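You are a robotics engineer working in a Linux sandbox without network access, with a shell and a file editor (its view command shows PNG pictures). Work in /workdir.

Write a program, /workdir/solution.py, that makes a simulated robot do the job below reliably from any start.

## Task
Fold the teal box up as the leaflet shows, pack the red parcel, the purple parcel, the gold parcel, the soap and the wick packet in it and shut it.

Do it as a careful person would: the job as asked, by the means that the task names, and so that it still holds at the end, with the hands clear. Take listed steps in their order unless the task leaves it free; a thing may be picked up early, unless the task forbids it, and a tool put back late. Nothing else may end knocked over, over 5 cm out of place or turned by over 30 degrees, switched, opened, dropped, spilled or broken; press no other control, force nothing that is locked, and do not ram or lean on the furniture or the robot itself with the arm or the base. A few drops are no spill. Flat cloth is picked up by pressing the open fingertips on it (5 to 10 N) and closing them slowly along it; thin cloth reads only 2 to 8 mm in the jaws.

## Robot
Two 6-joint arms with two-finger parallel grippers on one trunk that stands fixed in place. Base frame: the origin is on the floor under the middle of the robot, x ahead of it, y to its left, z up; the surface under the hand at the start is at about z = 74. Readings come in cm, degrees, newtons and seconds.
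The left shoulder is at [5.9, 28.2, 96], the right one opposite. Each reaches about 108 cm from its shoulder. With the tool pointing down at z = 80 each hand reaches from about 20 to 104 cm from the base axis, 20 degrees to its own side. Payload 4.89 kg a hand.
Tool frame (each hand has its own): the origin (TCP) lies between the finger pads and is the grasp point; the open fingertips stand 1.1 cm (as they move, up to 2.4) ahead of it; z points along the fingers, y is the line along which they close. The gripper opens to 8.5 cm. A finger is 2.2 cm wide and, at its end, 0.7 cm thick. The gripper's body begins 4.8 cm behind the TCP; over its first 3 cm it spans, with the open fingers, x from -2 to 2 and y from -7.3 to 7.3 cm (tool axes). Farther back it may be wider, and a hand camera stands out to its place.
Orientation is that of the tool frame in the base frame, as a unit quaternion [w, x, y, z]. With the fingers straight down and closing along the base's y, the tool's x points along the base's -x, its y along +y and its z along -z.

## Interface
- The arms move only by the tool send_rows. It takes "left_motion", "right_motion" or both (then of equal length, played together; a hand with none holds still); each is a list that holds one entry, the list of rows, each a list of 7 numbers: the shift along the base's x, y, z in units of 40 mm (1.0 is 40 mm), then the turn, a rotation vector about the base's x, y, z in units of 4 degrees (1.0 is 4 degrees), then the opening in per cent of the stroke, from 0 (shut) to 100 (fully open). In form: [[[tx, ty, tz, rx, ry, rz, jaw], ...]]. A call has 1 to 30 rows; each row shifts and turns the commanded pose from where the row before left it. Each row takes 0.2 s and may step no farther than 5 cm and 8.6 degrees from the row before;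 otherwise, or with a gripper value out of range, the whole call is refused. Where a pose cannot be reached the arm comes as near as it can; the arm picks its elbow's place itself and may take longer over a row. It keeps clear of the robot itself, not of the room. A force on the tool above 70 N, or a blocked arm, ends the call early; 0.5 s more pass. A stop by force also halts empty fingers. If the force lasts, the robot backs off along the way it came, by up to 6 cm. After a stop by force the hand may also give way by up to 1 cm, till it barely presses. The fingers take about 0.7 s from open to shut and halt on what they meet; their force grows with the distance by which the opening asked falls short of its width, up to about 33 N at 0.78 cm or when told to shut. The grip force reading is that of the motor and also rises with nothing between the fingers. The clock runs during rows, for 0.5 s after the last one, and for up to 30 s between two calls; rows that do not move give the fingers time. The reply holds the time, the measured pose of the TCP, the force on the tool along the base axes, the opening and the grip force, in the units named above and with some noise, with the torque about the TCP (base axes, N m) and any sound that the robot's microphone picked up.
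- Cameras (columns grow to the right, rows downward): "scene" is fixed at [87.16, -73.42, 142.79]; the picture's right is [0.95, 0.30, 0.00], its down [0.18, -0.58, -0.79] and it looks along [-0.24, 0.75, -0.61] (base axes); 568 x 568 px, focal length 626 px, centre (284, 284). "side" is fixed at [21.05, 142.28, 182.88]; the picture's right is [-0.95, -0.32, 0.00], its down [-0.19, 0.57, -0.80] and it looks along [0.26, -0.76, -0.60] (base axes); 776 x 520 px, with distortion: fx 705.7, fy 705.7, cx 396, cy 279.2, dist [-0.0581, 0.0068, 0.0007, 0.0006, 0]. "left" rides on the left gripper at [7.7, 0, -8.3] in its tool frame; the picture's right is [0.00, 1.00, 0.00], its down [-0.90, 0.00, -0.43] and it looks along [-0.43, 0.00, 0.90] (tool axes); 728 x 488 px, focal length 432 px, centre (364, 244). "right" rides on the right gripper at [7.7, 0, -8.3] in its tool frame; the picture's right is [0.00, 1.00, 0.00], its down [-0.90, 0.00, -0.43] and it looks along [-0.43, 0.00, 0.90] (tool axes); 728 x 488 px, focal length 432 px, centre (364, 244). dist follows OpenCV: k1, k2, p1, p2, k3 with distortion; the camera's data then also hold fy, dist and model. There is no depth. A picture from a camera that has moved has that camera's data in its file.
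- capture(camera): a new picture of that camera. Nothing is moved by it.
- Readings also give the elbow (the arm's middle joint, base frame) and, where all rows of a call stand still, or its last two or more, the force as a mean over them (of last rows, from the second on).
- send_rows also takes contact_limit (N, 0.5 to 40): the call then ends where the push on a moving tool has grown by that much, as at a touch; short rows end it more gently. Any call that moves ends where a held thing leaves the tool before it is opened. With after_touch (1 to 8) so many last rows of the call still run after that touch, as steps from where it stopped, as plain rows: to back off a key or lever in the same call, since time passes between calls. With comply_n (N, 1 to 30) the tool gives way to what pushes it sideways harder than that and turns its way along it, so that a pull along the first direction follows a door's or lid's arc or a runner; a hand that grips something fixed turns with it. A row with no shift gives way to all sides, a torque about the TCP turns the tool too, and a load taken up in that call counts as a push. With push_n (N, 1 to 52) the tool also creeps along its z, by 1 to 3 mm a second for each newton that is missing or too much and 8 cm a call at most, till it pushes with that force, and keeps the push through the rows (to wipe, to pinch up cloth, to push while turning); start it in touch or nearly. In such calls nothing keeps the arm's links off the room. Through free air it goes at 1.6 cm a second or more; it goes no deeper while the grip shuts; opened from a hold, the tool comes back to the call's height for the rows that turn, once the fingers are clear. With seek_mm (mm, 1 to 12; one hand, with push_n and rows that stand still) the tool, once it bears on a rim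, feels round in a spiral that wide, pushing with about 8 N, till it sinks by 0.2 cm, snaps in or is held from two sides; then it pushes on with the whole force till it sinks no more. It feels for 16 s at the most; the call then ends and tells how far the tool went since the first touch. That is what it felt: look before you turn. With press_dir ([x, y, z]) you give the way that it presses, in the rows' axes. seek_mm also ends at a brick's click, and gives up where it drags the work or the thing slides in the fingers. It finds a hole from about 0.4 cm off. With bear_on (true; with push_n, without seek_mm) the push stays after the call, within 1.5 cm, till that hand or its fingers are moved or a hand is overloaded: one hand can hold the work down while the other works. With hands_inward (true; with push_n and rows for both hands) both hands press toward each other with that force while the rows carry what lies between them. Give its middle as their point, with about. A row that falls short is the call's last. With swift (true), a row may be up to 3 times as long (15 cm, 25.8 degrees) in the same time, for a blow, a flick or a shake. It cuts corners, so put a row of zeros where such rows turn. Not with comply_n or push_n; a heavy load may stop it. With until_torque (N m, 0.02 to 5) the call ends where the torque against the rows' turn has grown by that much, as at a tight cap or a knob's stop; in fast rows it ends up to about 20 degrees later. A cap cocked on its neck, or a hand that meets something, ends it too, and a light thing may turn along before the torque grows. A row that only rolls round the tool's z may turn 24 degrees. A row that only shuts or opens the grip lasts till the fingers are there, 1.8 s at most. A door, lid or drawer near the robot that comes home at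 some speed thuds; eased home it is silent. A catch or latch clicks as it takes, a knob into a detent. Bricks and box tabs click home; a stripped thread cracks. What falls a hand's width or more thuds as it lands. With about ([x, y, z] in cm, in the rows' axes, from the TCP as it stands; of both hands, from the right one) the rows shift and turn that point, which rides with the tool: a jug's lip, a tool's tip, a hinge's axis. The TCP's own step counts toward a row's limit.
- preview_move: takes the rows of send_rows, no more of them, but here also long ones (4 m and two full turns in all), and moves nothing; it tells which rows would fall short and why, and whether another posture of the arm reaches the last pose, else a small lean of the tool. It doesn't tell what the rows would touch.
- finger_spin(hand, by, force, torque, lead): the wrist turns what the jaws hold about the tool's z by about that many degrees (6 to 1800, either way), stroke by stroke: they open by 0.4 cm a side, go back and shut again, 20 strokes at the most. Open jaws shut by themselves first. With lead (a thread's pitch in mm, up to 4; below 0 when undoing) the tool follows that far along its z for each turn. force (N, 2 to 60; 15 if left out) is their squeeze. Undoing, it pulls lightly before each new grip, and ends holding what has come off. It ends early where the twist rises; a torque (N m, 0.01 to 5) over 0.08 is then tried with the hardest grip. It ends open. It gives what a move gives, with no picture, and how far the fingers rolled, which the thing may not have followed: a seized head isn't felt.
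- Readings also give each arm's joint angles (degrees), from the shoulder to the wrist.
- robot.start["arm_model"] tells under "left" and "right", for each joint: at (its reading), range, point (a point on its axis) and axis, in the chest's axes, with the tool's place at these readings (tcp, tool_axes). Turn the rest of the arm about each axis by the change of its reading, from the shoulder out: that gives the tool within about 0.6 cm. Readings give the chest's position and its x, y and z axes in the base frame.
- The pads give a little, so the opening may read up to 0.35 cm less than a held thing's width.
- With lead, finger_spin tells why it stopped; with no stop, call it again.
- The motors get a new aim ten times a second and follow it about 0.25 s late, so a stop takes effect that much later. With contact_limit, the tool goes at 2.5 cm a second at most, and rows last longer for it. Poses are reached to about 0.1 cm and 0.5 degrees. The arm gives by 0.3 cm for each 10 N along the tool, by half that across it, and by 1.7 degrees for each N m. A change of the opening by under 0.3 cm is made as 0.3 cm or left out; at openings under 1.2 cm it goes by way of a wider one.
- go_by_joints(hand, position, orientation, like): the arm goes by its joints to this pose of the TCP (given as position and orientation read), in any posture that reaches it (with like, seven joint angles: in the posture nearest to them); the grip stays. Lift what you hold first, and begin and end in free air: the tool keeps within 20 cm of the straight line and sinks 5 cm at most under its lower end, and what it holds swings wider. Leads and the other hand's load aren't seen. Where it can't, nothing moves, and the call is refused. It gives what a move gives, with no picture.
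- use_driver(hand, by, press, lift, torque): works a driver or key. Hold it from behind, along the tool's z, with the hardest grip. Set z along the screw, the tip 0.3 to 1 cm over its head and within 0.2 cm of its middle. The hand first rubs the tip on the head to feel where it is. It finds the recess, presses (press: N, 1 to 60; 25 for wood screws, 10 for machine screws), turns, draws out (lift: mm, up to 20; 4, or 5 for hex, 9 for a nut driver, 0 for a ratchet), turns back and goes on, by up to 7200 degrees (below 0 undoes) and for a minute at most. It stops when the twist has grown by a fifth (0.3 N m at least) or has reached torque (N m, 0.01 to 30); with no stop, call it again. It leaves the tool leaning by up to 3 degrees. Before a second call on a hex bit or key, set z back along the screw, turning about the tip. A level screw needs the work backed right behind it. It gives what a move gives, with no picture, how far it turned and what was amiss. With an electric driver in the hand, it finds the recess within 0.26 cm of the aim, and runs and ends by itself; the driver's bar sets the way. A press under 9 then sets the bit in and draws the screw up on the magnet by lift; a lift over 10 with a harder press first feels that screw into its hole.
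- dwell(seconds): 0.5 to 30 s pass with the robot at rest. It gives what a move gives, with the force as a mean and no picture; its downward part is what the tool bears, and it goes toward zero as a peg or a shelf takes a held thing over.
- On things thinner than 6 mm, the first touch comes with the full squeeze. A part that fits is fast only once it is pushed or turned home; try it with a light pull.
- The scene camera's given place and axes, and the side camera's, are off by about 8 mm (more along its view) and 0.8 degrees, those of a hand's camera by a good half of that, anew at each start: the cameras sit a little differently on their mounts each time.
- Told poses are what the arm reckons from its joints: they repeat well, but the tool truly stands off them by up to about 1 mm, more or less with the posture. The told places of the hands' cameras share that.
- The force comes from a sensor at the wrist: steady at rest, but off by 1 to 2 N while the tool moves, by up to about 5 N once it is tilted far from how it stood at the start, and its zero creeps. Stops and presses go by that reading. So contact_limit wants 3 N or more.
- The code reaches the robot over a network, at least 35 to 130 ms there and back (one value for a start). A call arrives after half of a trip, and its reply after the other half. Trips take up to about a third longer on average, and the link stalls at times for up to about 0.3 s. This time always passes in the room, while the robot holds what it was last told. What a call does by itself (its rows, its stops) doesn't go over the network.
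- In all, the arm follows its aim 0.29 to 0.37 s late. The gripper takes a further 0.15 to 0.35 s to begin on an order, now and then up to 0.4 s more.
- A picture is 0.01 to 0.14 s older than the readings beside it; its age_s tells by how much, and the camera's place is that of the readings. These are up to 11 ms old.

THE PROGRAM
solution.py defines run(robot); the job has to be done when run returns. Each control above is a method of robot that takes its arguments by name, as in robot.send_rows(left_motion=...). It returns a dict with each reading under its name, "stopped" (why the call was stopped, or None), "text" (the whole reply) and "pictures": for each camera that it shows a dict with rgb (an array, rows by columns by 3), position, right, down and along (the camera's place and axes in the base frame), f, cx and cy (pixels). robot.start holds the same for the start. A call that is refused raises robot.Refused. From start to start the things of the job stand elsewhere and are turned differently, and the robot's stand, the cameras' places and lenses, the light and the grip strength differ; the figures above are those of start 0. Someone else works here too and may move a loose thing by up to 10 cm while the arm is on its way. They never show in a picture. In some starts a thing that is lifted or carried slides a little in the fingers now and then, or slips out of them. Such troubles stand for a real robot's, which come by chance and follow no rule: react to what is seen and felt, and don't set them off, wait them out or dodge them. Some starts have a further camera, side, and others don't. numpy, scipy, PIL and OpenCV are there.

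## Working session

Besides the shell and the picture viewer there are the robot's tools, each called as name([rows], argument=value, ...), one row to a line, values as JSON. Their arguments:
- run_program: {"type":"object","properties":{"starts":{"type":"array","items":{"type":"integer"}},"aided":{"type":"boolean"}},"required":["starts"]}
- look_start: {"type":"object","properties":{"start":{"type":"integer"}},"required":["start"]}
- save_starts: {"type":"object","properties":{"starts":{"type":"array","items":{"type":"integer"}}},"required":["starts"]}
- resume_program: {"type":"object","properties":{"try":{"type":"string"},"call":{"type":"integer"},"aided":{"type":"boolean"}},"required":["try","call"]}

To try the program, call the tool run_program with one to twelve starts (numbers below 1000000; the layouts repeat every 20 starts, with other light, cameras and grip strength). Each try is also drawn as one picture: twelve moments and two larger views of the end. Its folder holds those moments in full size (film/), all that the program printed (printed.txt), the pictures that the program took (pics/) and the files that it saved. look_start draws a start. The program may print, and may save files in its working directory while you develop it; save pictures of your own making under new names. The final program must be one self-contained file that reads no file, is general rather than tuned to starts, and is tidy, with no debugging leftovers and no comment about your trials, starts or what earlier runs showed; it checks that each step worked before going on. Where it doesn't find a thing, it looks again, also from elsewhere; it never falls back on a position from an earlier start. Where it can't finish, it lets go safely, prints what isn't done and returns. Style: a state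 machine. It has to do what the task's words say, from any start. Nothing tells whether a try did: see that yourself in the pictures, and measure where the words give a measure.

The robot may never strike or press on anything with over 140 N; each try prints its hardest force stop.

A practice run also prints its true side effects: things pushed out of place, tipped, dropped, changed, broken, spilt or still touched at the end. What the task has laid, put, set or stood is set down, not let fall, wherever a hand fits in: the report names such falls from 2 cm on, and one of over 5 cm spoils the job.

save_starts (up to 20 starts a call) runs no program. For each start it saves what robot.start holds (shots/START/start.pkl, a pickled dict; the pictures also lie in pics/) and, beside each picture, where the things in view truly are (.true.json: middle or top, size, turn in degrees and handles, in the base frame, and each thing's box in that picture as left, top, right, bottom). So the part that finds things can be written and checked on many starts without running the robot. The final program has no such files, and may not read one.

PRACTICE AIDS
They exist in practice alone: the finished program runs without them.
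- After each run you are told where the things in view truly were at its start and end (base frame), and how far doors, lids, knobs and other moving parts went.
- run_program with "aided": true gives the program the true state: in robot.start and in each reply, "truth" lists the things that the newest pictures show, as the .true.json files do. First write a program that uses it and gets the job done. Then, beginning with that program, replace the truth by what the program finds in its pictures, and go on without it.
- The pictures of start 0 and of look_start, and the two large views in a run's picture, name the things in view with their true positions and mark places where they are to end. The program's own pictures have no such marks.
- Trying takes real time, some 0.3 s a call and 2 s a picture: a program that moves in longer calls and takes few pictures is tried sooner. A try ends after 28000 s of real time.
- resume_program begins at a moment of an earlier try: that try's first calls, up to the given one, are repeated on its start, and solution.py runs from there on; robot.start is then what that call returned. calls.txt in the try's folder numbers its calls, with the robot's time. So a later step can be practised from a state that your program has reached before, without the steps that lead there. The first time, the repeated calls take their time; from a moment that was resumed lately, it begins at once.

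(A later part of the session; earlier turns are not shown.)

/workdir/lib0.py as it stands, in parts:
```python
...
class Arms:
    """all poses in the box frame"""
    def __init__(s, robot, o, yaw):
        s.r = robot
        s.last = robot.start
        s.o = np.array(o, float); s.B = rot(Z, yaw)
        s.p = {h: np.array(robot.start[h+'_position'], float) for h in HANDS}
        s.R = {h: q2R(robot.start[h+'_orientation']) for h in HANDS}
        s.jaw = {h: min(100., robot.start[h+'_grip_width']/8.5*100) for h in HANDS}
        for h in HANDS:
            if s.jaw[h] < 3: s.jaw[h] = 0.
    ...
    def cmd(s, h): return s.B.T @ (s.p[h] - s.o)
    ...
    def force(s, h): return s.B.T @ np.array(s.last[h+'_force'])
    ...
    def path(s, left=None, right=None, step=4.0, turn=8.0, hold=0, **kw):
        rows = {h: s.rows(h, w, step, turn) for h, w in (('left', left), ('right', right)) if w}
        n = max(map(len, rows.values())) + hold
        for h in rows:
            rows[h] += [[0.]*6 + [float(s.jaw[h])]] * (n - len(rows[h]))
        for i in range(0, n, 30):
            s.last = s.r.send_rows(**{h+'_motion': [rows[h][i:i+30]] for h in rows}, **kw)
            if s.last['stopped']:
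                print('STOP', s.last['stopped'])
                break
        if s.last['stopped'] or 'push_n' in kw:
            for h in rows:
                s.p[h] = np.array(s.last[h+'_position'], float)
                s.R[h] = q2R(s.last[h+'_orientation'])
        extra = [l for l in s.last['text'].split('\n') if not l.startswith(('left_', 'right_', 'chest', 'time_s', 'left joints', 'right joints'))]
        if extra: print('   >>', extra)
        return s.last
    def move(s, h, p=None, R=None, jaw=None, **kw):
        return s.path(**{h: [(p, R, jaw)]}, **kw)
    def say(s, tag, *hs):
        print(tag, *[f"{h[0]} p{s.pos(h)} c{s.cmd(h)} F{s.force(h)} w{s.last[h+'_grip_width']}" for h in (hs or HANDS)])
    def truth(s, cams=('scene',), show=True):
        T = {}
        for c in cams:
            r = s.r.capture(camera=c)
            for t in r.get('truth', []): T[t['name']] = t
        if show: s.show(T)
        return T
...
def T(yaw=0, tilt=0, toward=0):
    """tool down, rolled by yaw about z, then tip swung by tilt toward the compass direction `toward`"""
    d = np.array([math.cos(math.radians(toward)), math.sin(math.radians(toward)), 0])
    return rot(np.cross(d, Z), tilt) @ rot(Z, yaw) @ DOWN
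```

run_program(starts=[1], aided=true)

```text
start 1: the program ran to its end; ended at 32 s after 27 calls; force stops 0; side effects: none; picture: runs/003_start1/film.png
truly, at the start (base frame, cm): teal box middle [65.1, -3.3, 74.1], turned 1.0 degrees; red parcel middle [58.5, -38.3, 75.7], turned -74.0 degrees; teal box inside top [65.1, -3.1, 74.3], turned 1.0 degrees; purple parcel middle [76.4, -32.8, 75.7], turned -113.0 degrees; gold parcel middle [68.7, 54.3, 75.7], turned -157.0 degrees; soap middle [87.5, -40.4, 75.5], turned 32.0 degrees; wick packet middle [83.3, 38.5, 75.5], turned 47.0 degrees; teal box inner wall middle [65.5, -21.4, 74.1], turned to 0.0 degrees (shut 90.0, open 0.0); teal box left front ear middle [50.8, -16.4, 74.1], turned to 0.0 degrees (shut 90.0, open 0.0); teal box wall top middle [65.5, -18.7, 74.1], turned to -0.0 degrees (shut 90.0, open 0.0); teal box front wall middle [65.4, -15.9, 74.1], turned to -0.0 degrees (shut 90.0, open 0.0); teal box lid middle [64.5, 21.5, 74.1], turned to 0.0 degrees (shut 90.0, open 0.0); teal box left lid wing middle [50.8, 21.5, 74.1], turned to 0.0 degrees (shut 90.0, open 0.0); teal box lid flap middle [64.2, 33.1, 74.1], turned to 0.0 degrees (shut 90.0, open 0.0); teal box back wall middle [64.8, 9.4, 74.1], turned to -0.0 degrees (shut 90.0, open 0.0); teal box left back ear middle [50.2, 9.0, 74.1], turned to 0.0 degrees (shut 90.0, open 0.0)
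truly, at the end (base frame, cm): teal box middle [65.1, -3.3, 74.1], turned 1.0 degrees; purple parcel middle [76.4, -32.8, 75.7], turned -113.0 degrees; gold parcel middle [68.7, 54.3, 75.7], turned -157.0 degrees; soap middle [87.5, -40.4, 75.5], turned 32.0 degrees; wick packet middle [83.3, 38.5, 75.5], turned 47.0 degrees; teal box back wall middle [64.8, 9.4, 74.1], turned to 0.0 degrees (shut 90.0, open 0.0); teal box right side middle [79.7, -2.9, 74.2], turned to 0.0 degrees (shut 90.0, open 0.0); teal box right front ear middle [80.0, -15.6, 74.2], turned to -0.0 degrees (shut 90.0, open 0.0); teal box lid middle [64.5, 21.5, 74.1], turned to -0.0 degrees (shut 90.0, open 0.0); teal box right back ear middle [79.4, 9.7, 74.2], turned to 0.0 degrees (shut 90.0, open 0.0); teal box left back ear middle [50.2, 9.0, 74.2], turned to 0.0 degrees (shut 90.0, open 0.0); teal box right lid wing middle [78.1, 22.1, 74.1], turned to 0.0 degrees (shut 90.0, open 0.0); teal box left side middle [50.5, -3.6, 74.2], turned to 0.0 degrees (shut 90.0, open 0.0); teal box left lid wing middle [50.8, 21.5, 74.1], turned to 0.0 degrees (shut 90.0, open 0.0); leaflet middle [104.3, -6.3, 87.3], turned -104.0 degrees; teal box front wall middle [65.4, -15.9, 74.1], turned to -0.0 degrees (shut 90.0, open 0.0)
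truly, parts that move: teal box inner wall turns from 90 (shut) to 0 (open) degrees: 0 at the start, 0 to 0 on the way, 0 at the end; teal box left front ear turns from 90 (shut) to 0 (open) degrees: 0 at the start, 0 to 0 on the way, 0 at the end; teal box wall top turns from 90 (shut) to 0 (open) degrees: -0 at the start, -0 to -0 on the way, -0 at the end; teal box front wall turns from 90 (shut) to 0 (open) degrees: -0 at the start, -0 to -0 on the way, -0 at the end; teal box lid turns from 90 (shut) to 0 (open) degrees: 0 at the start, 0 to 0 on the way, -0 at the end; teal box left lid wing turns from 90 (shut) to 0 (open) degrees: 0 at the start, 0 to 0 on the way, 0 at the end; teal box lid flap turns from 90 (shut) to 0 (open) degrees: 0 at the start, 0 to 0 on the way, 0 at the end; teal box back wall turns from 90 (shut) to 0 (open) degrees: -0 at the start, -0 to -0 on the way, 0 at the end
[{'name': 'teal box', 'centre': [65.1, -3.3, 74.1], 'size': [24.3, 20.3, 0.3], 'yaw': 1.0, 'tilt': 0, 'foot_top_z': [74.0, 74.3]}, {'name': 'red parcel', 'centre': [58.5, -38.3, 75.7], 'size': [10.1, 5.0, 3.4], 'yaw': -74.0, 'tilt': 0, 'foot_top_z': [74.0, 77.4]}]
STOP stopped in row 7 (left hand): the force on the tool changed by as much as was asked; the commanded pose now lies on the row's line, as far along as the tool got
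   >> ["stopped in row 7 (left hand): the force on the tool changed by as much as was asked; the commanded pose now lies on the row's line, as far along as the tool got"]
touch floor l p[ 0.   12.02  2.76] c[ 0.   12.02  2.76] F[-0.1  0.   1.1] w0.0 r p[-10.02 -29.97  30.02] c[-10. -30.  30.] F[-0.61 -0.29 -0.3 ] w0.0
rest l p[ 0.   12.02  2.76] c[ 0.   12.02  2.76] F[0.1 0.1 0.4] w0.0 r p[-10.02 -29.97  30.02] c[-10. -30.  30.] F[-0.6  -0.09 -0.3 ] w0.0
rest l p[ 0.   12.02  2.76] c[ 0.   12.02  2.76] F[-0.2  0.   0.6] w0.0 r p[-10.02 -29.97  30.02] c[-10. -30.  30.] F[-0.71 -0.28 -0.5 ] w0.0
up 1 l p[ 0.03 12.02  3.8 ] c[ 0.   12.02  3.76] F[-0.3   0.01  0.  ] w0.0 r p[-10.02 -29.97  30.02] c[-10. -30.  30.] F[-0.8  -0.18 -0.5 ] w0.0
STOP stopped in row 9 (right hand): the force on the tool changed by as much as was asked; the commanded pose now lies on the row's line, as far along as the tool got
   >> ["stopped in row 9 (right hand): the force on the tool changed by as much as was asked; the commanded pose now lies on the row's line, as far along as the tool got"]
touch table l p[ 0.05 12.06  3.79] c[ 0.   12.02  3.76] F[-0.4   0.11 -0.1 ] w0.0 r p[18.51 -2.88  2.36] c[18.51 -2.88  2.36] F[-0.31 -0.29  1.3 ] w0.0
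   T (array([0. , 0. , 0.1]), 1.0, 0) {}
   T (array([0. , 0. , 0.1]), 1.0, 0) {}
```

```bash
cd /workdir; ls runs/003_start1/pics; cat > tools.py <<'EOF'
import numpy as np, cv2, json, glob, sys
def load(f):
    c = json.load(open(f[:-4]+'.json'))
    for k in ('position','right','down','along','dist'):
        if k in c: c[k]=np.array(c[k],float)
    c['rgb']=cv2.imread(f)[:,:,::-1].copy()
    return c
def project(c,P):
    d=P-c['position']; z=d@c['along']; x=d@c['right']/z; y=d@c['down']/z
    if 'dist' in c:
        k1,k2,p1,p2,k3=c['dist']; r2=x*x+y*y; g=1+k1*r2+k2*r2**2+k3*r2**3
        x,y=x*g+2*p1*x*y+p2*(r2+2*x*x), y*g+p1*(r2+2*y*y)+2*p2*x*y
    return np.stack([c['cx']+c['f']*x, c['cy']+c.get('fy',c['f'])*y],-1)
def ortho(c,o,yaw,ur,vr,z,res=0.05):
    u=np.arange(ur[0],ur[1],res); v=np.arange(vr[1],vr[0],-res)
    U,V=np.meshgrid(u,v); a=np.radians(yaw)
    P=np.stack([o[0]+U*np.cos(a)-V*np.sin(a),o[1]+U*np.sin(a)+V*np.cos(a),np.full_like(U,z)],-1)
    q=project(c,P).astype(np.float32)-0.5
    return cv2.remap(c['rgb'],q[...,0],q[...,1],cv2.INTER_CUBIC)
def grid(im,ur,vr,res,step=2):
    im=im.copy()
    for u in np.arange(np.ceil(ur[0]/step)*step,ur[1],step):
        x=int(round((u-ur[0])/res)); im[:12,x]=255; cv2.putText(im,str(int(u)),(x+2,24),0,0.4,(255,0,0),1)
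    for v in np.arange(np.ceil(vr[0]/step)*step,vr[1],step):
        y=min(im.shape[0]-1,int(round((vr[1]-v)/res))); im[y,:12]=255; cv2.putText(im,str(int(v)),(14,y+4),0,0.4,(255,0,0),1)
    return im
def sheet(files,out,cols=2,scale=1.0,size=None):
    ims=[cv2.imread(f) for f in files]
    H=max(i.shape[0] for i in ims); W=max(i.shape[1] for i in ims)
    t=[]
    for f,i in zip(files,ims):
        p=np.zeros((H,W,3),np.uint8); p[:i.shape[0],:i.shape[1]]=i
        p=cv2.resize(p,None,fx=scale,fy=scale,interpolation=cv2.INTER_AREA if scale<1 else cv2.INTER_CUBIC)
        cv2.putText(p,f.split('/')[-1][:-4],(4,16),0,0.55,(0,0,255),2); t.append(p)
    while len(t)%cols: t.append(np.zeros_like(t[0]))
    cv2.imwrite(out,np.vstack([np.hstack(t[i:i+cols]) for i in range(0,len(t),cols)]))
if __name__=='__main__':
    # tools.py run cols scale pattern...
    run=sorted(glob.glob(f'runs/{sys.argv[1]}*'))[-1] if sys.argv[1]!='last' else sorted(glob.glob('runs/*'))[-1]
    fs=[]
    for p in sys.argv[4:]: fs+=sorted(f for f in glob.glob(f'{run}/pics/{p}.png') if '/000_' not in f)
    print(run,[f.split('/')[-1] for f in fs])
    sheet(fs,'tmp/s.png',int(sys.argv[2]),float(sys.argv[3]))
EOF
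python3 tools.py last 3 0.7 '*right' '*left' '*side' '*scene'
```

```text
000_left.json
000_left.png
000_right.json
000_right.png
000_scene.json
000_scene.png
000_side.json
000_side.png
003_right.json
003_right.png
006_right.json
006_right.png
008_right.json
008_right.png
010_right.json
010_right.png
014_left.json
014_left.png
016_left.json
016_left.png
029_scene.json
029_scene.png
030_side.json
030_side.png
031_left.json
031_left.png
032_right.json
032_right.png
runs/003_start1 ['003_right.png', '006_right.png', '008_right.png', '010_right.png', '032_right.png', '014_left.png', '016_left.png', '031_left.png', '030_side.png', '029_scene.png']
```

View /workdir/tmp/s.png

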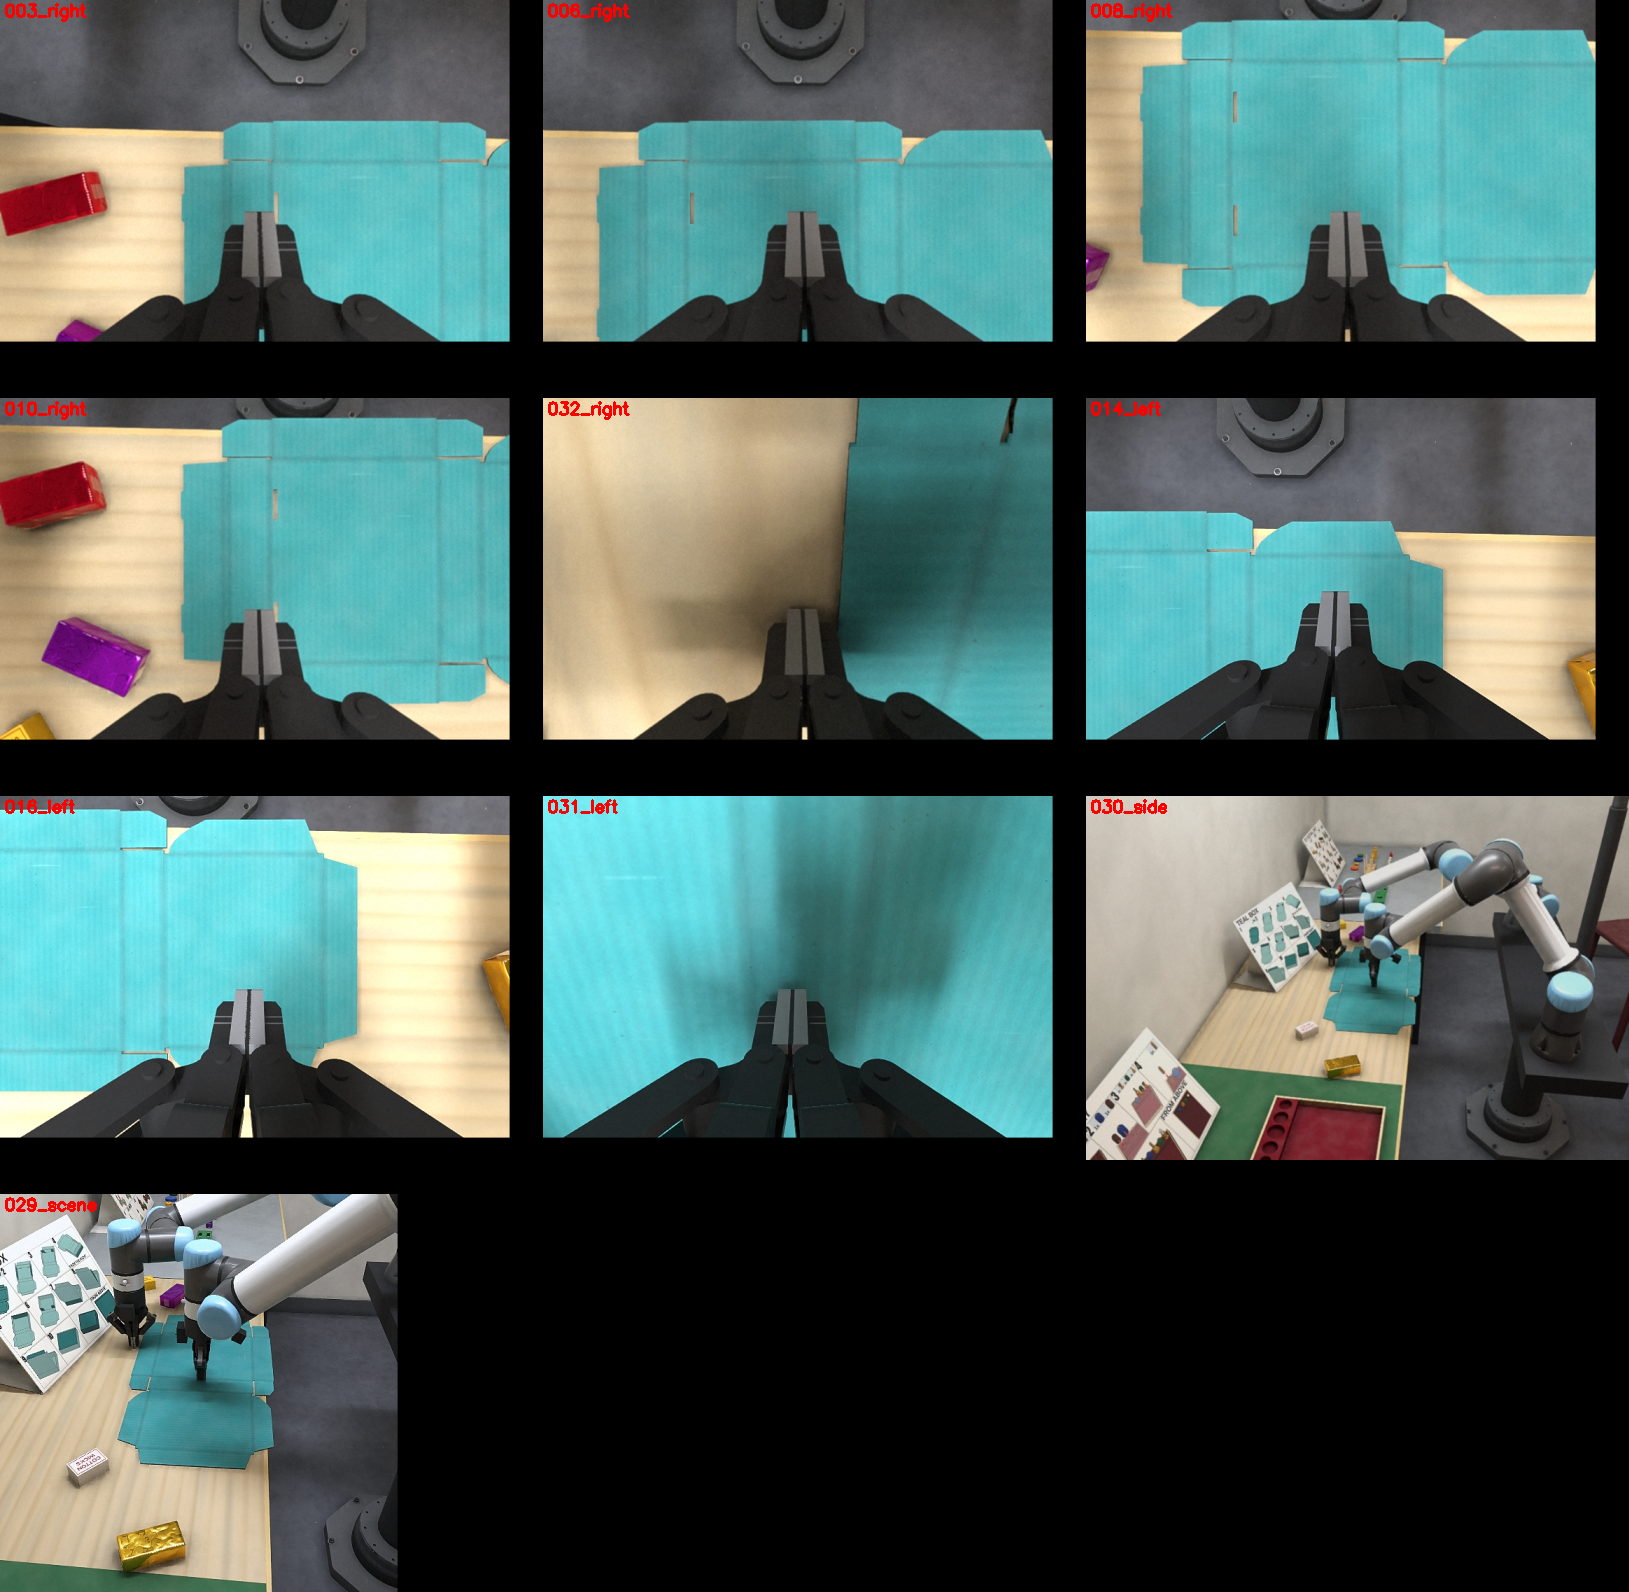

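```bash
cd /workdir; python3 -c "
from tools import *
p='runs/003_start1/pics/'
o=[65.1,-3.3]
a=grid(ortho(load(p+'008_right.png'),o,1.4,(-19,19),(-23,18),74.28,0.04),(-19,19),(-23,18),0.04,1)
b=grid(ortho(load(p+'016_left.png'),o,1.4,(-19,19),(0,41),74.28,0.04),(-19,19),(0,41),0.04,1)
cv2.imwrite('tmp/s.png',np.hstack([a,b])[:,:,::-1])
"
```

```text
(no output)
```

View /workdir/tmp/s.png

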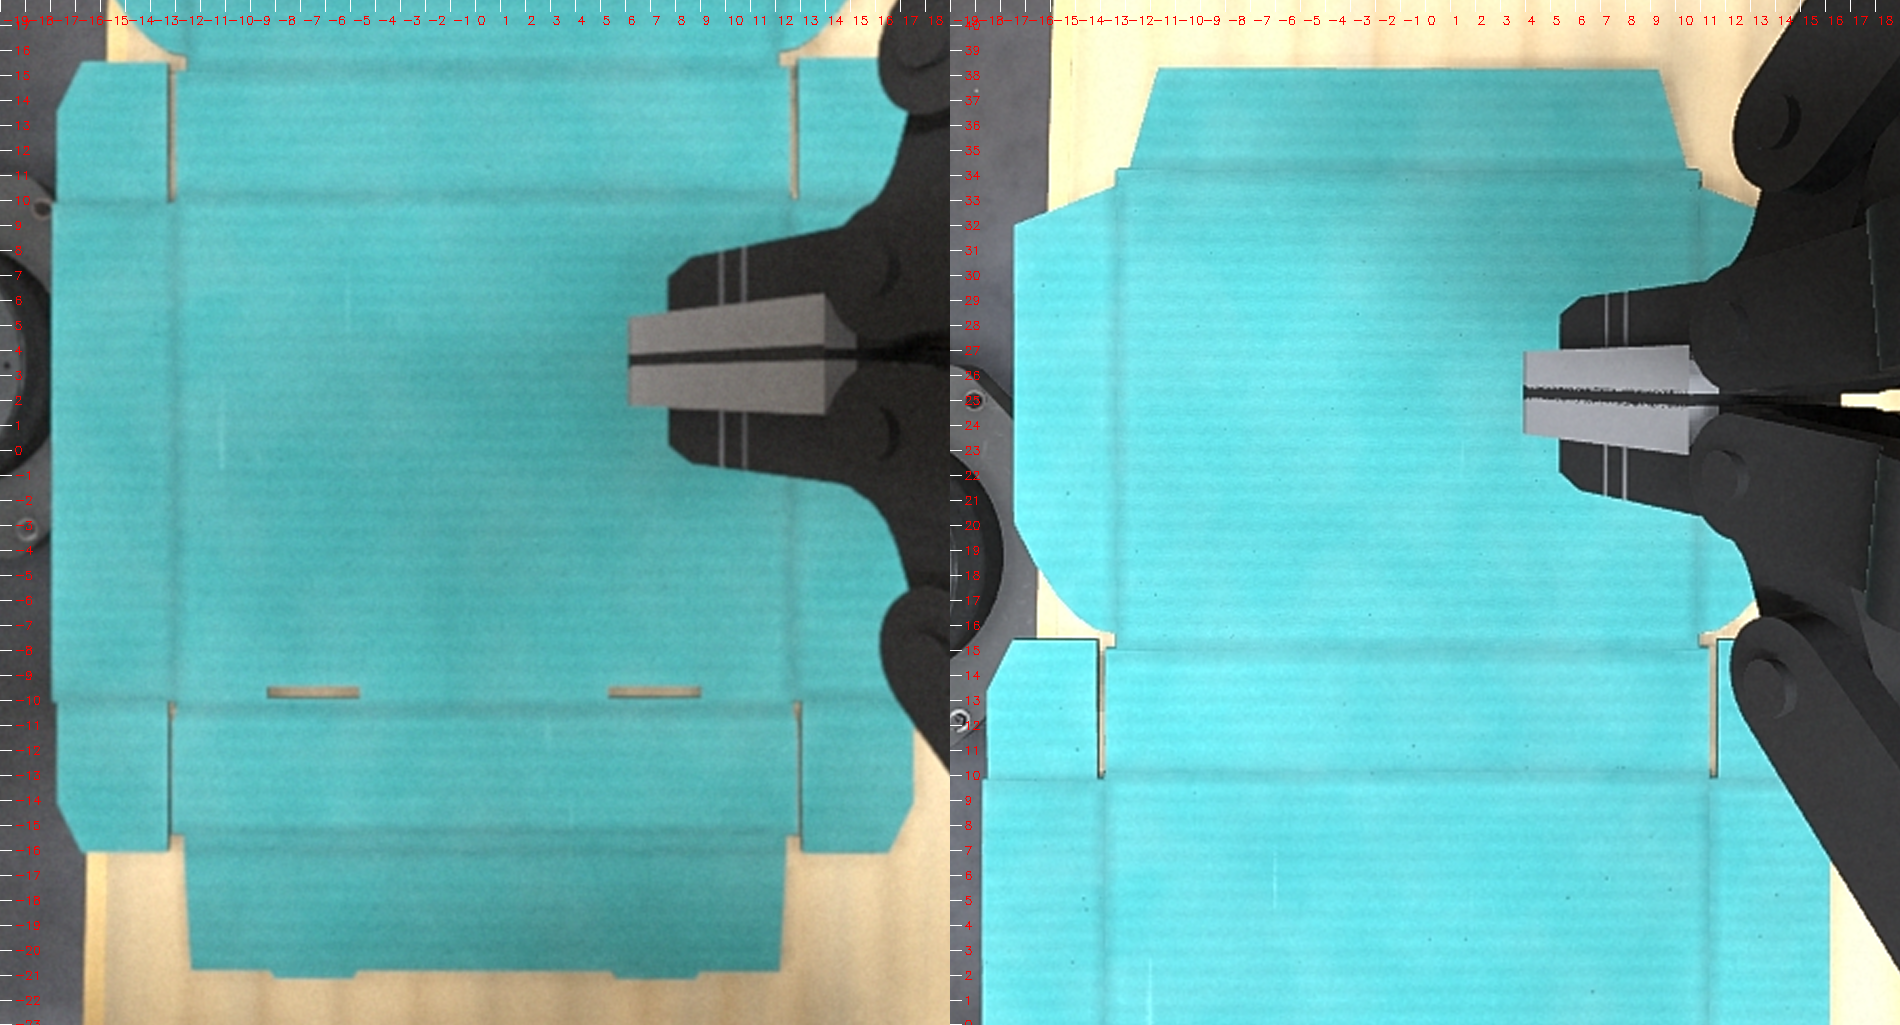

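```bash
cd /workdir; cat lib0.py > solution.py; cat >> solution.py <<'EOF'

def run(robot):
    A = Arms(robot, [65.1,-3.3,74.], 1.4)
    A.path(left=[([-4,8,20],T(),0),([-4,8,3.2],)], right=[([19,-3,24],T(),0),([19,-3,3.0],)])
    A.path(left=[(None,)], hold=6, push_n=15, bear_on=True); A.say('hold')
    A.move('right',[18.8,-3,2.42],hold=2); A.say('down','right')
    A.move('right',[17.5,-3,2.42],contact_limit=4, step=0.1); A.say('edge','right')
    A.truth(('scene','right'))
    u0=A.cmd('right')[0]; L=4.9
    pre=0.08
    for th in (5,10,20,30,45,60,75,90):
        a=np.radians(th)
        A.move('right',[u0-pre-L*(1-np.cos(a))+0.14*np.sin(a),-3,2.42+L*np.sin(a)*(1 if th<50 else 0.8)],step=0.3,hold=2); A.say(f'th {th}')
        A.truth(('right',))
    c=A.cmd('right')
    A.move('right',c+[3,0,0],step=0.5,hold=2); A.say('release');A.truth(('right',))
    robot.dwell(seconds=10); A.truth(('right',))
    for d in (1.5,2.5,3.5):
        A.move('right',c+[-d,0,0.0],step=0.5,hold=2); A.say(f'over {d}');A.truth(('right',))
        A.move('right',c+[3,0,0],step=0.5,hold=2); A.say('release');A.truth(('right',))
    robot.dwell(seconds=20); A.truth(('right','scene'))
EOF
```

```text
(no output)
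```

run_program(starts=[1], aided=true)

```text
start 1: the program ran to its end; ended at 80 s after 41 calls; force stops 0; side effects: gift pack is still touched; picture: runs/004_start1/film.png
truly, at the start (base frame, cm): teal box middle [65.1, -3.3, 74.1], turned 1.0 degrees; red parcel middle [58.5, -38.3, 75.7], turned -74.0 degrees; teal box inside top [65.1, -3.1, 74.3], turned 1.0 degrees; purple parcel middle [76.4, -32.8, 75.7], turned -113.0 degrees; gold parcel middle [68.7, 54.3, 75.7], turned -157.0 degrees; soap middle [87.5, -40.4, 75.5], turned 32.0 degrees; wick packet middle [83.3, 38.5, 75.5], turned 47.0 degrees; teal box inner wall middle [65.5, -21.4, 74.1], turned to 0.0 degrees (shut 90.0, open 0.0); teal box left front ear middle [50.8, -16.4, 74.1], turned to 0.0 degrees (shut 90.0, open 0.0); teal box wall top middle [65.5, -18.7, 74.1], turned to -0.0 degrees (shut 90.0, open 0.0); teal box front wall middle [65.4, -15.9, 74.1], turned to -0.0 degrees (shut 90.0, open 0.0); teal box lid middle [64.5, 21.5, 74.1], turned to 0.0 degrees (shut 90.0, open 0.0); teal box left lid wing middle [50.8, 21.5, 74.1], turned to 0.0 degrees (shut 90.0, open 0.0); teal box lid flap middle [64.2, 33.1, 74.1], turned to 0.0 degrees (shut 90.0, open 0.0); teal box back wall middle [64.8, 9.4, 74.1], turned to -0.0 degrees (shut 90.0, open 0.0); teal box left back ear middle [50.2, 9.0, 74.1], turned to 0.0 degrees (shut 90.0, open 0.0)
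truly, at the end (base frame, cm): teal box middle [65.1, -3.3, 74.1], turned 1.0 degrees; red parcel middle [58.5, -38.3, 75.7], turned -74.0 degrees; teal box inside top [65.1, -3.1, 74.3], turned 1.0 degrees; purple parcel middle [76.4, -32.8, 75.7], turned -113.0 degrees; gold parcel middle [68.7, 54.3, 75.7], turned -157.0 degrees; soap middle [87.5, -40.4, 75.5], turned 32.0 degrees; wick packet middle [83.3, 38.5, 75.5], turned 47.0 degrees; teal box back wall middle [64.9, 9.3, 74.1], turned to 0.1 degrees (shut 90.0, open 0.0); teal box right side middle [79.8, -3.0, 74.2], turned to 0.8 degrees (shut 90.0, open 0.0); teal box right front ear middle [80.0, -15.7, 74.2], turned to -0.0 degrees (shut 90.0, open 0.0); teal box left back ear middle [50.3, 8.9, 74.2], turned to 0.1 degrees (shut 90.0, open 0.0); teal box left side middle [50.5, -3.6, 74.2], turned to 0.1 degrees (shut 90.0, open 0.0); teal box right back ear middle [79.4, 9.6, 74.2], turned to 0.0 degrees (shut 90.0, open 0.0); teal box lid middle [64.6, 21.4, 74.2], turned to -0.0 degrees (shut 90.0, open 0.0); teal box left lid wing middle [50.9, 21.4, 74.1], turned to 0.0 degrees (shut 90.0, open 0.0); teal box front wall middle [65.4, -15.9, 74.2], turned to -0.0 degrees (shut 90.0, open 0.0)
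truly, parts that move: teal box inner wall turns from 90 (shut) to 0 (open) degrees: 0 at the start, 0 to 0 on the way, 0 at the end; teal box left front ear turns from 90 (shut) to 0 (open) degrees: 0 at the start, 0 to 0 on the way, 0 at the end; teal box wall top turns from 90 (shut) to 0 (open) degrees: -0 at the start, -0 to -0 on the way, -0 at the end; teal box front wall turns from 90 (shut) to 0 (open) degrees: -0 at the start, -0 to -0 on the way, -0 at the end; teal box lid turns from 90 (shut) to 0 (open) degrees: 0 at the start, 0 to 0 on the way, -0 at the end; teal box left lid wing turns from 90 (shut) to 0 (open) degrees: 0 at the start, 0 to 0 on the way, 0 at the end; teal box lid flap turns from 90 (shut) to 0 (open) degrees: 0 at the start, 0 to 0 on the way, 0 at the end; teal box back wall turns from 90 (shut) to 0 (open) degrees: -0 at the start, -0 to 0.1 on the way, 0.1 at the end
7.44 -3.04  4.84] c[17.45 -3.    4.87] F[-0.8   0.02 -0.4 ] w0.0
   T (array([0. , 0. , 0.1]), 1.0, 0) {'right side': 0.9}
th 45 l p[-4.04  7.98  2.74] c[-4.05  8.    2.74] F[-4.24  2.6  16.1 ] w0.0 r p[16.66 -3.    5.84] c[16.7  -3.    5.88] F[-0.51 -0.29 -0.7 ] w0.0
   T (array([0. , 0. , 0.1]), 1.0, 0) {'right side': 0.9}
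th 60 l p[-4.03  7.98  2.74] c[-4.05  8.    2.74] F[-3.54  2.59 14.1 ] w0.0 r p[15.67 -3.07  5.71] c[15.7  -3.    5.81] F[ 0.3  -0.21  0.5 ] w0.0
   T (array([0. , 0. , 0.1]), 1.0, 0) {'right side': 0.9}
th 75 l p[-4.03  7.98  2.74] c[-4.05  8.    2.74] F[-3.65  2.29 13.9 ] w0.0 r p[14.52 -3.06  6.17] c[14.54 -3.    6.21] F[-0.6   0.11 -0.5 ] w0.0
   T (array([0. , 0. , 0.1]), 1.0, 0) {'right side': 0.9}
th 90 l p[-4.03  7.98  2.74] c[-4.05  8.    2.74] F[-3.54  2.39 13.9 ] w0.0 r p[13.31 -3.08  6.25] c[13.27 -3.    6.34] F[-0.01 -0.5  -0.3 ] w0.0
   T (array([0. , 0. , 0.1]), 1.0, 0) {'right side': 0.9}
release l p[-4.02  7.98  2.74] c[-4.05  8.    2.74] F[-3.75  1.99 14.1 ] w0.0 r p[16.28 -3.04  6.29] c[16.27 -3.    6.34] F[-1.4  -0.17  0.3 ] w0.0
   T (array([0. , 0. , 0.1]), 1.0, 0) {'right side': 0.9}
   T (array([0. , 0. , 0.1]), 1.0, 0) {'right side': 0.9}
over 1.5 l p[-4.01  7.97  2.74] c[-4.05  8.    2.74] F[-4.34  2.61 16.  ] w0.0 r p[11.83 -3.06  6.26] c[11.77 -3.    6.34] F[-0.22 -0.69  0.5 ] w0.0
   T (array([0. , 0. , 0.1]), 1.0, 0) {'right side': 0.9}
release l p[-4.    7.97  2.74] c[-4.05  8.    2.74] F[-4.14  2.4  15.9 ] w0.0 r p[16.28 -3.04  6.29] c[16.27 -3.    6.34] F[-1.   -0.08  0.1 ] w0.0
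   T (array([0. , 0. , 0.1]), 1.0, 0) {'right side': 0.9}
over 2.5 l p[-4.    7.96  2.74] c[-4.05  8.    2.74] F[-3.65  2.29 16.  ] w0.0 r p[10.82 -3.05  6.31] c[10.77 -3.    6.34] F[-0.01 -0.4   0.4 ] w0.0
   T (array([0. , 0. , 0.1]), 1.0, 0) {'right side': 0.9}
release l p[-4.    7.95  2.74] c[-4.05  8.    2.74] F[-3.75  2.19 15.9 ] w0.0 r p[16.29 -3.05  6.28] c[16.27 -3.    6.34] F[-0.8  -0.18  0.1 ] w0.0
   T (array([0. , 0. , 0.1]), 1.0, 0) {'right side': 0.9}
over 3.5 l p[-4.    7.95  2.74] c[-4.05  8.    2.74] F[-3.85  2.09 16.  ] w0.0 r p[ 9.85 -3.    6.34] c[ 9.77 -3.    6.34] F[-0.21 -0.49  0.2 ] w0.0
   T (array([0. , 0. , 0.1]), 1.0, 0) {'right side': 0.9}
release l p[-4.    7.95  2.74] c[-4.05  8.    2.74] F[-3.55  2.29 16.  ] w0.0 r p[16.3  -3.01  6.3 ] c[16.27 -3.    6.34] F[-1.01 -0.38  0.  ] w0.0
   T (array([0. , 0. , 0.1]), 1.0, 0) {'right side': 0.9}
   T (array([0. , 0. , 0.1]), 1.0, 0) {'right side': 0.8}
```

```bash
cd /workdir; head -22 runs/004_start1/printed.txt | cut -c1-220
```

```text
hold l p[-4.05  8.    2.74] c[-4.05  8.    2.74] F[-3.94  2.7  16.1 ] w0.0 r p[18.98 -2.98  3.08] c[19. -3.  3.] F[-0.81 -0.48  0.1 ] w0.0
down r p[18.73 -3.01  2.48] c[18.8  -3.    2.42] F[-0.5   0.01  0.1 ] w0.0
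STOP stopped in row 11 (right hand): the force on the tool changed by as much as was asked; the commanded pose now lies on the row's line, as far along as the tool got
   >> ["stopped in row 11 (right hand): the force on the tool changed by as much as was asked; the commanded pose now lies on the row's line, as far along as the tool got"]
edge r p[18.11 -2.96  2.53] c[18.11 -2.96  2.53] F[0.7  0.08 0.4 ] w0.0
   T (array([0. , 0. , 0.1]), 1.0, 0) {}
th 5 l p[-4.05  7.99  2.74] c[-4.05  8.    2.74] F[-3.55  2.19 14.1 ] w0.0 r p[17.97 -3.05  2.79] c[18.03 -3.    2.85] F[-0.  -0.2  0.1] w0.0
   T (array([0. , 0. , 0.1]), 1.0, 0) {'right side': 0.9}
th 10 l p[-4.04  7.99  2.74] c[-4.05  8.    2.74] F[-3.85  2.19 13.8 ] w0.0 r p[17.95 -3.04  3.19] c[17.98 -3.    3.27] F[-0.21 -0.3  -0.6 ] w0.0
   T (array([0. , 0. , 0.1]), 1.0, 0) {'right side': 0.9}
th 20 l p[-4.04  7.99  2.74] c[-4.05  8.    2.74] F[-4.04  2.6  16.2 ] w0.0 r p[17.76 -3.04  3.99] c[17.79 -3.    4.1 ] F[-0.6  -0.19 -0.4 ] w0.0
   T (array([0. , 0. , 0.1]), 1.0, 0) {'right side': 0.9}
th 30 l p[-4.04  7.99  2.74] c[-4.05  8.    2.74] F[-3.54  2.39 14.  ] w0.0 r p[17.44 -3.04  4.84] c[17.45 -3.    4.87] F[-0.8   0.02 -0.4 ] w0.0
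   T (array([0. , 0. , 0.1]), 1.0, 0) {'right side': 0.9}
th 45 l p[-4.04  7.98  2.74] c[-4.05  8.    2.74] F[-4.24  2.6  16.1 ] w0.0 r p[16.66 -3.    5.84] c[16.7  -3.    5.88] F[-0.51 -0.29 -0.7 ] w0.0
   T (array([0. , 0. , 0.1]), 1.0, 0) {'right side': 0.9}
th 60 l p[-4.03  7.98  2.74] c[-4.05  8.    2.74] F[-3.54  2.59 14.1 ] w0.0 r p[15.67 -3.07  5.71] c[15.7  -3.    5.81] F[ 0.3  -0.21  0.5 ] w0.0
   T (array([0. , 0. , 0.1]), 1.0, 0) {'right side': 0.9}
th 75 l p[-4.03  7.98  2.74] c[-4.05  8.    2.74] F[-3.65  2.29 13.9 ] w0.0 r p[14.52 -3.06  6.17] c[14.54 -3.    6.21] F[-0.6   0.11 -0.5 ] w0.0
   T (array([0. , 0. , 0.1]), 1.0, 0) {'right side': 0.9}
th 90 l p[-4.03  7.98  2.74] c[-4.05  8.    2.74] F[-3.54  2.39 13.9 ] w0.0 r p[13.31 -3.08  6.25] c[13.27 -3.    6.34] F[-0.01 -0.5  -0.3 ] w0.0
   T (array([0. , 0. , 0.1]), 1.0, 0) {'right side': 0.9}
```

```bash
cd /workdir; cat lib0.py > solution.py; cat >> solution.py <<'EOF'

def run(robot):
    A = Arms(robot, [65.1,-3.3,74.], 1.4)
    A.path(left=[([-4,8,20],T(),0),([-4,8,3.2],)], right=[([19,-3,24],T(),0),([19,-3,3.0],)])
    A.path(left=[(None,)], hold=6, push_n=20, bear_on=True); A.say('hold')
    A.move('right',[18.6,-3,2.3],hold=2); A.say('down','right')
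    d=list(map(float,A.B@[-1,0,0]))
    A.path(right=[(None,)], hold=6, push_n=5, press_dir=d); A.say('edge')
    for k in range(8):
        A.move('right',A.cmd('right')+[0,0,0.4],step=0.1,push_n=5, press_dir=d); A.say(f'k {k}','right')
        A.truth(('right',))
EOF
sed -i 's/if extra: print/if extra and not s.last["stopped"]: print/; s/print(.STOP., s.last\[.stopped.\])/print("STOP", s.last["stopped"][:90])/' lib0.py solution.py
```

```text
(no output)
```

run_program(starts=[1], aided=true)

```text
start 1: the program ran to its end; ended at 23 s after 20 calls; force stops 0; side effects: gift pack is still touched; picture: runs/005_start1/film.png
truly, at the start (base frame, cm): teal box middle [65.1, -3.3, 74.1], turned 1.0 degrees; red parcel middle [58.5, -38.3, 75.7], turned -74.0 degrees; teal box inside top [65.1, -3.1, 74.3], turned 1.0 degrees; purple parcel middle [76.4, -32.8, 75.7], turned -113.0 degrees; gold parcel middle [68.7, 54.3, 75.7], turned -157.0 degrees; soap middle [87.5, -40.4, 75.5], turned 32.0 degrees; wick packet middle [83.3, 38.5, 75.5], turned 47.0 degrees; teal box inner wall middle [65.5, -21.4, 74.1], turned to 0.0 degrees (shut 90.0, open 0.0); teal box left front ear middle [50.8, -16.4, 74.1], turned to 0.0 degrees (shut 90.0, open 0.0); teal box wall top middle [65.5, -18.7, 74.1], turned to -0.0 degrees (shut 90.0, open 0.0); teal box front wall middle [65.4, -15.9, 74.1], turned to -0.0 degrees (shut 90.0, open 0.0); teal box lid middle [64.5, 21.5, 74.1], turned to 0.0 degrees (shut 90.0, open 0.0); teal box left lid wing middle [50.8, 21.5, 74.1], turned to 0.0 degrees (shut 90.0, open 0.0); teal box lid flap middle [64.2, 33.1, 74.1], turned to 0.0 degrees (shut 90.0, open 0.0); teal box back wall middle [64.8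, 9.4, 74.1], turned to -0.0 degrees (shut 90.0, open 0.0); teal box left back ear middle [50.2, 9.0, 74.1], turned to 0.0 degrees (shut 90.0, open 0.0)
truly, at the end (base frame, cm): teal box middle [65.1, -3.3, 74.1], turned 1.0 degrees; red parcel middle [58.5, -38.3, 75.7], turned -74.0 degrees; teal box inside top [65.1, -3.1, 74.3], turned 1.0 degrees; purple parcel middle [76.4, -32.8, 75.7], turned -113.0 degrees; gold parcel middle [68.7, 54.3, 75.7], turned -157.0 degrees; soap middle [87.5, -40.4, 75.5], turned 32.0 degrees; wick packet middle [83.3, 38.5, 75.5], turned 47.0 degrees; teal box right side middle [79.7, -2.9, 74.2], turned to 1.2 degrees (shut 90.0, open 0.0); teal box back wall middle [64.8, 9.3, 74.1], turned to 0.1 degrees (shut 90.0, open 0.0); teal box right front ear middle [80.0, -15.7, 74.2], turned to -0.0 degrees (shut 90.0, open 0.0); teal box left back ear middle [50.2, 8.9, 74.2], turned to 0.1 degrees (shut 90.0, open 0.0); teal box left side middle [50.5, -3.6, 74.2], turned to 0.1 degrees (shut 90.0, open 0.0); teal box right back ear middle [79.4, 9.6, 74.2], turned to 0.0 degrees (shut 90.0, open 0.0); teal box front wall middle [65.4, -15.9, 74.2], turned to -0.0 degrees (shut 90.0, open 0.0); teal box lid middle [64.5, 21.4, 74.2], turned to -0.1 degrees (shut 90.0, open 0.0); teal box wall top middle [65.5, -18.7, 74.2], turned to -0.0 degrees (shut 90.0, open 0.0)
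truly, parts that move: teal box inner wall turns from 90 (shut) to 0 (open) degrees: 0 at the start, 0 to 0 on the way, 0 at the end; teal box left front ear turns from 90 (shut) to 0 (open) degrees: 0 at the start, 0 to 0 on the way, 0 at the end; teal box wall top turns from 90 (shut) to 0 (open) degrees: -0 at the start, -0 to -0 on the way, -0 at the end; teal box front wall turns from 90 (shut) to 0 (open) degrees: -0 at the start, -0 to -0 on the way, -0 at the end; teal box lid turns from 90 (shut) to 0 (open) degrees: 0 at the start, -0.1 to 0 on the way, -0.1 at the end; teal box left lid wing turns from 90 (shut) to 0 (open) degrees: 0 at the start, 0 to 0 on the way, 0 at the end; teal box lid flap turns from 90 (shut) to 0 (open) degrees: 0 at the start, 0 to 0 on the way, 0 at the end; teal box back wall turns from 90 (shut) to 0 (open) degrees: -0 at the start, -0 to 0.1 on the way, 0.1 at the end
hold l p[-4.05  8.    2.73] c[-4.05  8.    2.73] F[-5.22  3.43 20.6 ] w0.0 r p[18.97 -2.98  3.09] c[19. -3.  3.] F[-0.81 -0.48  0.1 ] w0.0
down r p[18.51 -3.02  2.4 ] c[18.6 -3.   2.3] F[-0.2  0.   0.4] w0.0
edge l p[-4.05  8.    2.73] c[-4.05  8.    2.73] F[-5.62  3.44 20.8 ] w0.0 r p[18.12 -3.05  2.36] c[18.12 -3.05  2.36] F[ 5.96 -1.65  1.  ] w0.0
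k 0 r p[18.08 -3.01  2.69] c[18.08 -3.01  2.69] F[ 4.38 -1.01 -0.8 ] w0.0
   T (array([0. , 0. , 0.1]), 1.0, 0) {'right side': 2.2}
k 1 r p[17.63 -3.03  3.15] c[17.63 -3.03  3.15] F[ 0.29 -0.31 -0.2 ] w0.0
   T (array([0. , 0. , 0.1]), 1.0, 0) {'right side': 1.3}
k 2 r p[17.   -3.05  3.53] c[17.   -3.05  3.53] F[-0.1  0.2 -0.4] w0.0
   T (array([0. , 0. , 0.1]), 1.0, 0) {'right side': 1.3}
k 3 r p[16.31 -3.01  3.97] c[16.31 -3.01  3.97] F[-0.3  -0.09 -0.5 ] w0.0
   T (array([0. , 0. , 0.1]), 1.0, 0) {'right side': 1.3}
k 4 r p[15.59 -3.07  4.37] c[15.59 -3.07  4.37] F[-0.2  0.2  0.1] w0.0
   T (array([0. , 0. , 0.1]), 1.0, 0) {'right side': 1.3}
k 5 r p[14.92 -3.02  4.78] c[14.92 -3.02  4.78] F[-0.21 -0.3  -0.2 ] w0.0
   T (array([0. , 0. , 0.1]), 1.0, 0) {'right side': 1.2}
k 6 r p[14.26 -3.06  5.14] c[14.26 -3.06  5.14] F[-0.2  0.2  0. ] w0.0
   T (array([0. , 0. , 0.1]), 1.0, 0) {'right side': 1.2}
k 7 r p[13.5  -3.02  5.57] c[13.5  -3.02  5.57] F[ 0.1 -0.2  0. ] w0.0
   T (array([0. , 0. , 0.1]), 1.0, 0) {'right side': 1.2}
```

```bash
cd /workdir; cat lib0.py > solution.py; cat >> solution.py <<'EOF'

def run(robot):
    A = Arms(robot, [65.1,-3.3,74.], 1.4)
    A.path(left=[([-4,8,20],T(),0),([-4,8,3.2],)], right=[([19,-6,24],T(),0),([19,-6,6.0],)])
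    A.path(left=[(None,)], hold=6, push_n=30, bear_on=True); A.say('hold')
    d=list(map(float,A.B@[-1,0,0]))
    for name,R,jaw,u,z,N in (('pad',T(90,4,180),100,13.6,1.2,6),('side',T(),0,18.6,2.3,12),('back',T(90),0,18.3,2.3,12)):
        print(name)
        A.move('right',[u,-6,8],R,jaw,hold=3)
        A.move('right',[u,-6,z+0.8])
        A.move('right',[u,-6,z-0.5],step=0.1,contact_limit=3);A.say('down','right')
        A.path(right=[(None,)], hold=10, push_n=N, press_dir=d); A.say('edge','right')
        for k in range(4):
            A.move('right',A.cmd('right')+[0,0,0.4],step=0.1,push_n=N, press_dir=d); A.say(f'k {k}','right')
            t=A.truth(('right',))
            if A.force('right')[0]<1.5: break
        A.move('right',A.cmd('right')+[1,0,0]);A.move('right',A.cmd('right')+[0,0,4],hold=3); A.say('free','right'); A.truth(('right',))
EOF
```

```text
(no output)
```

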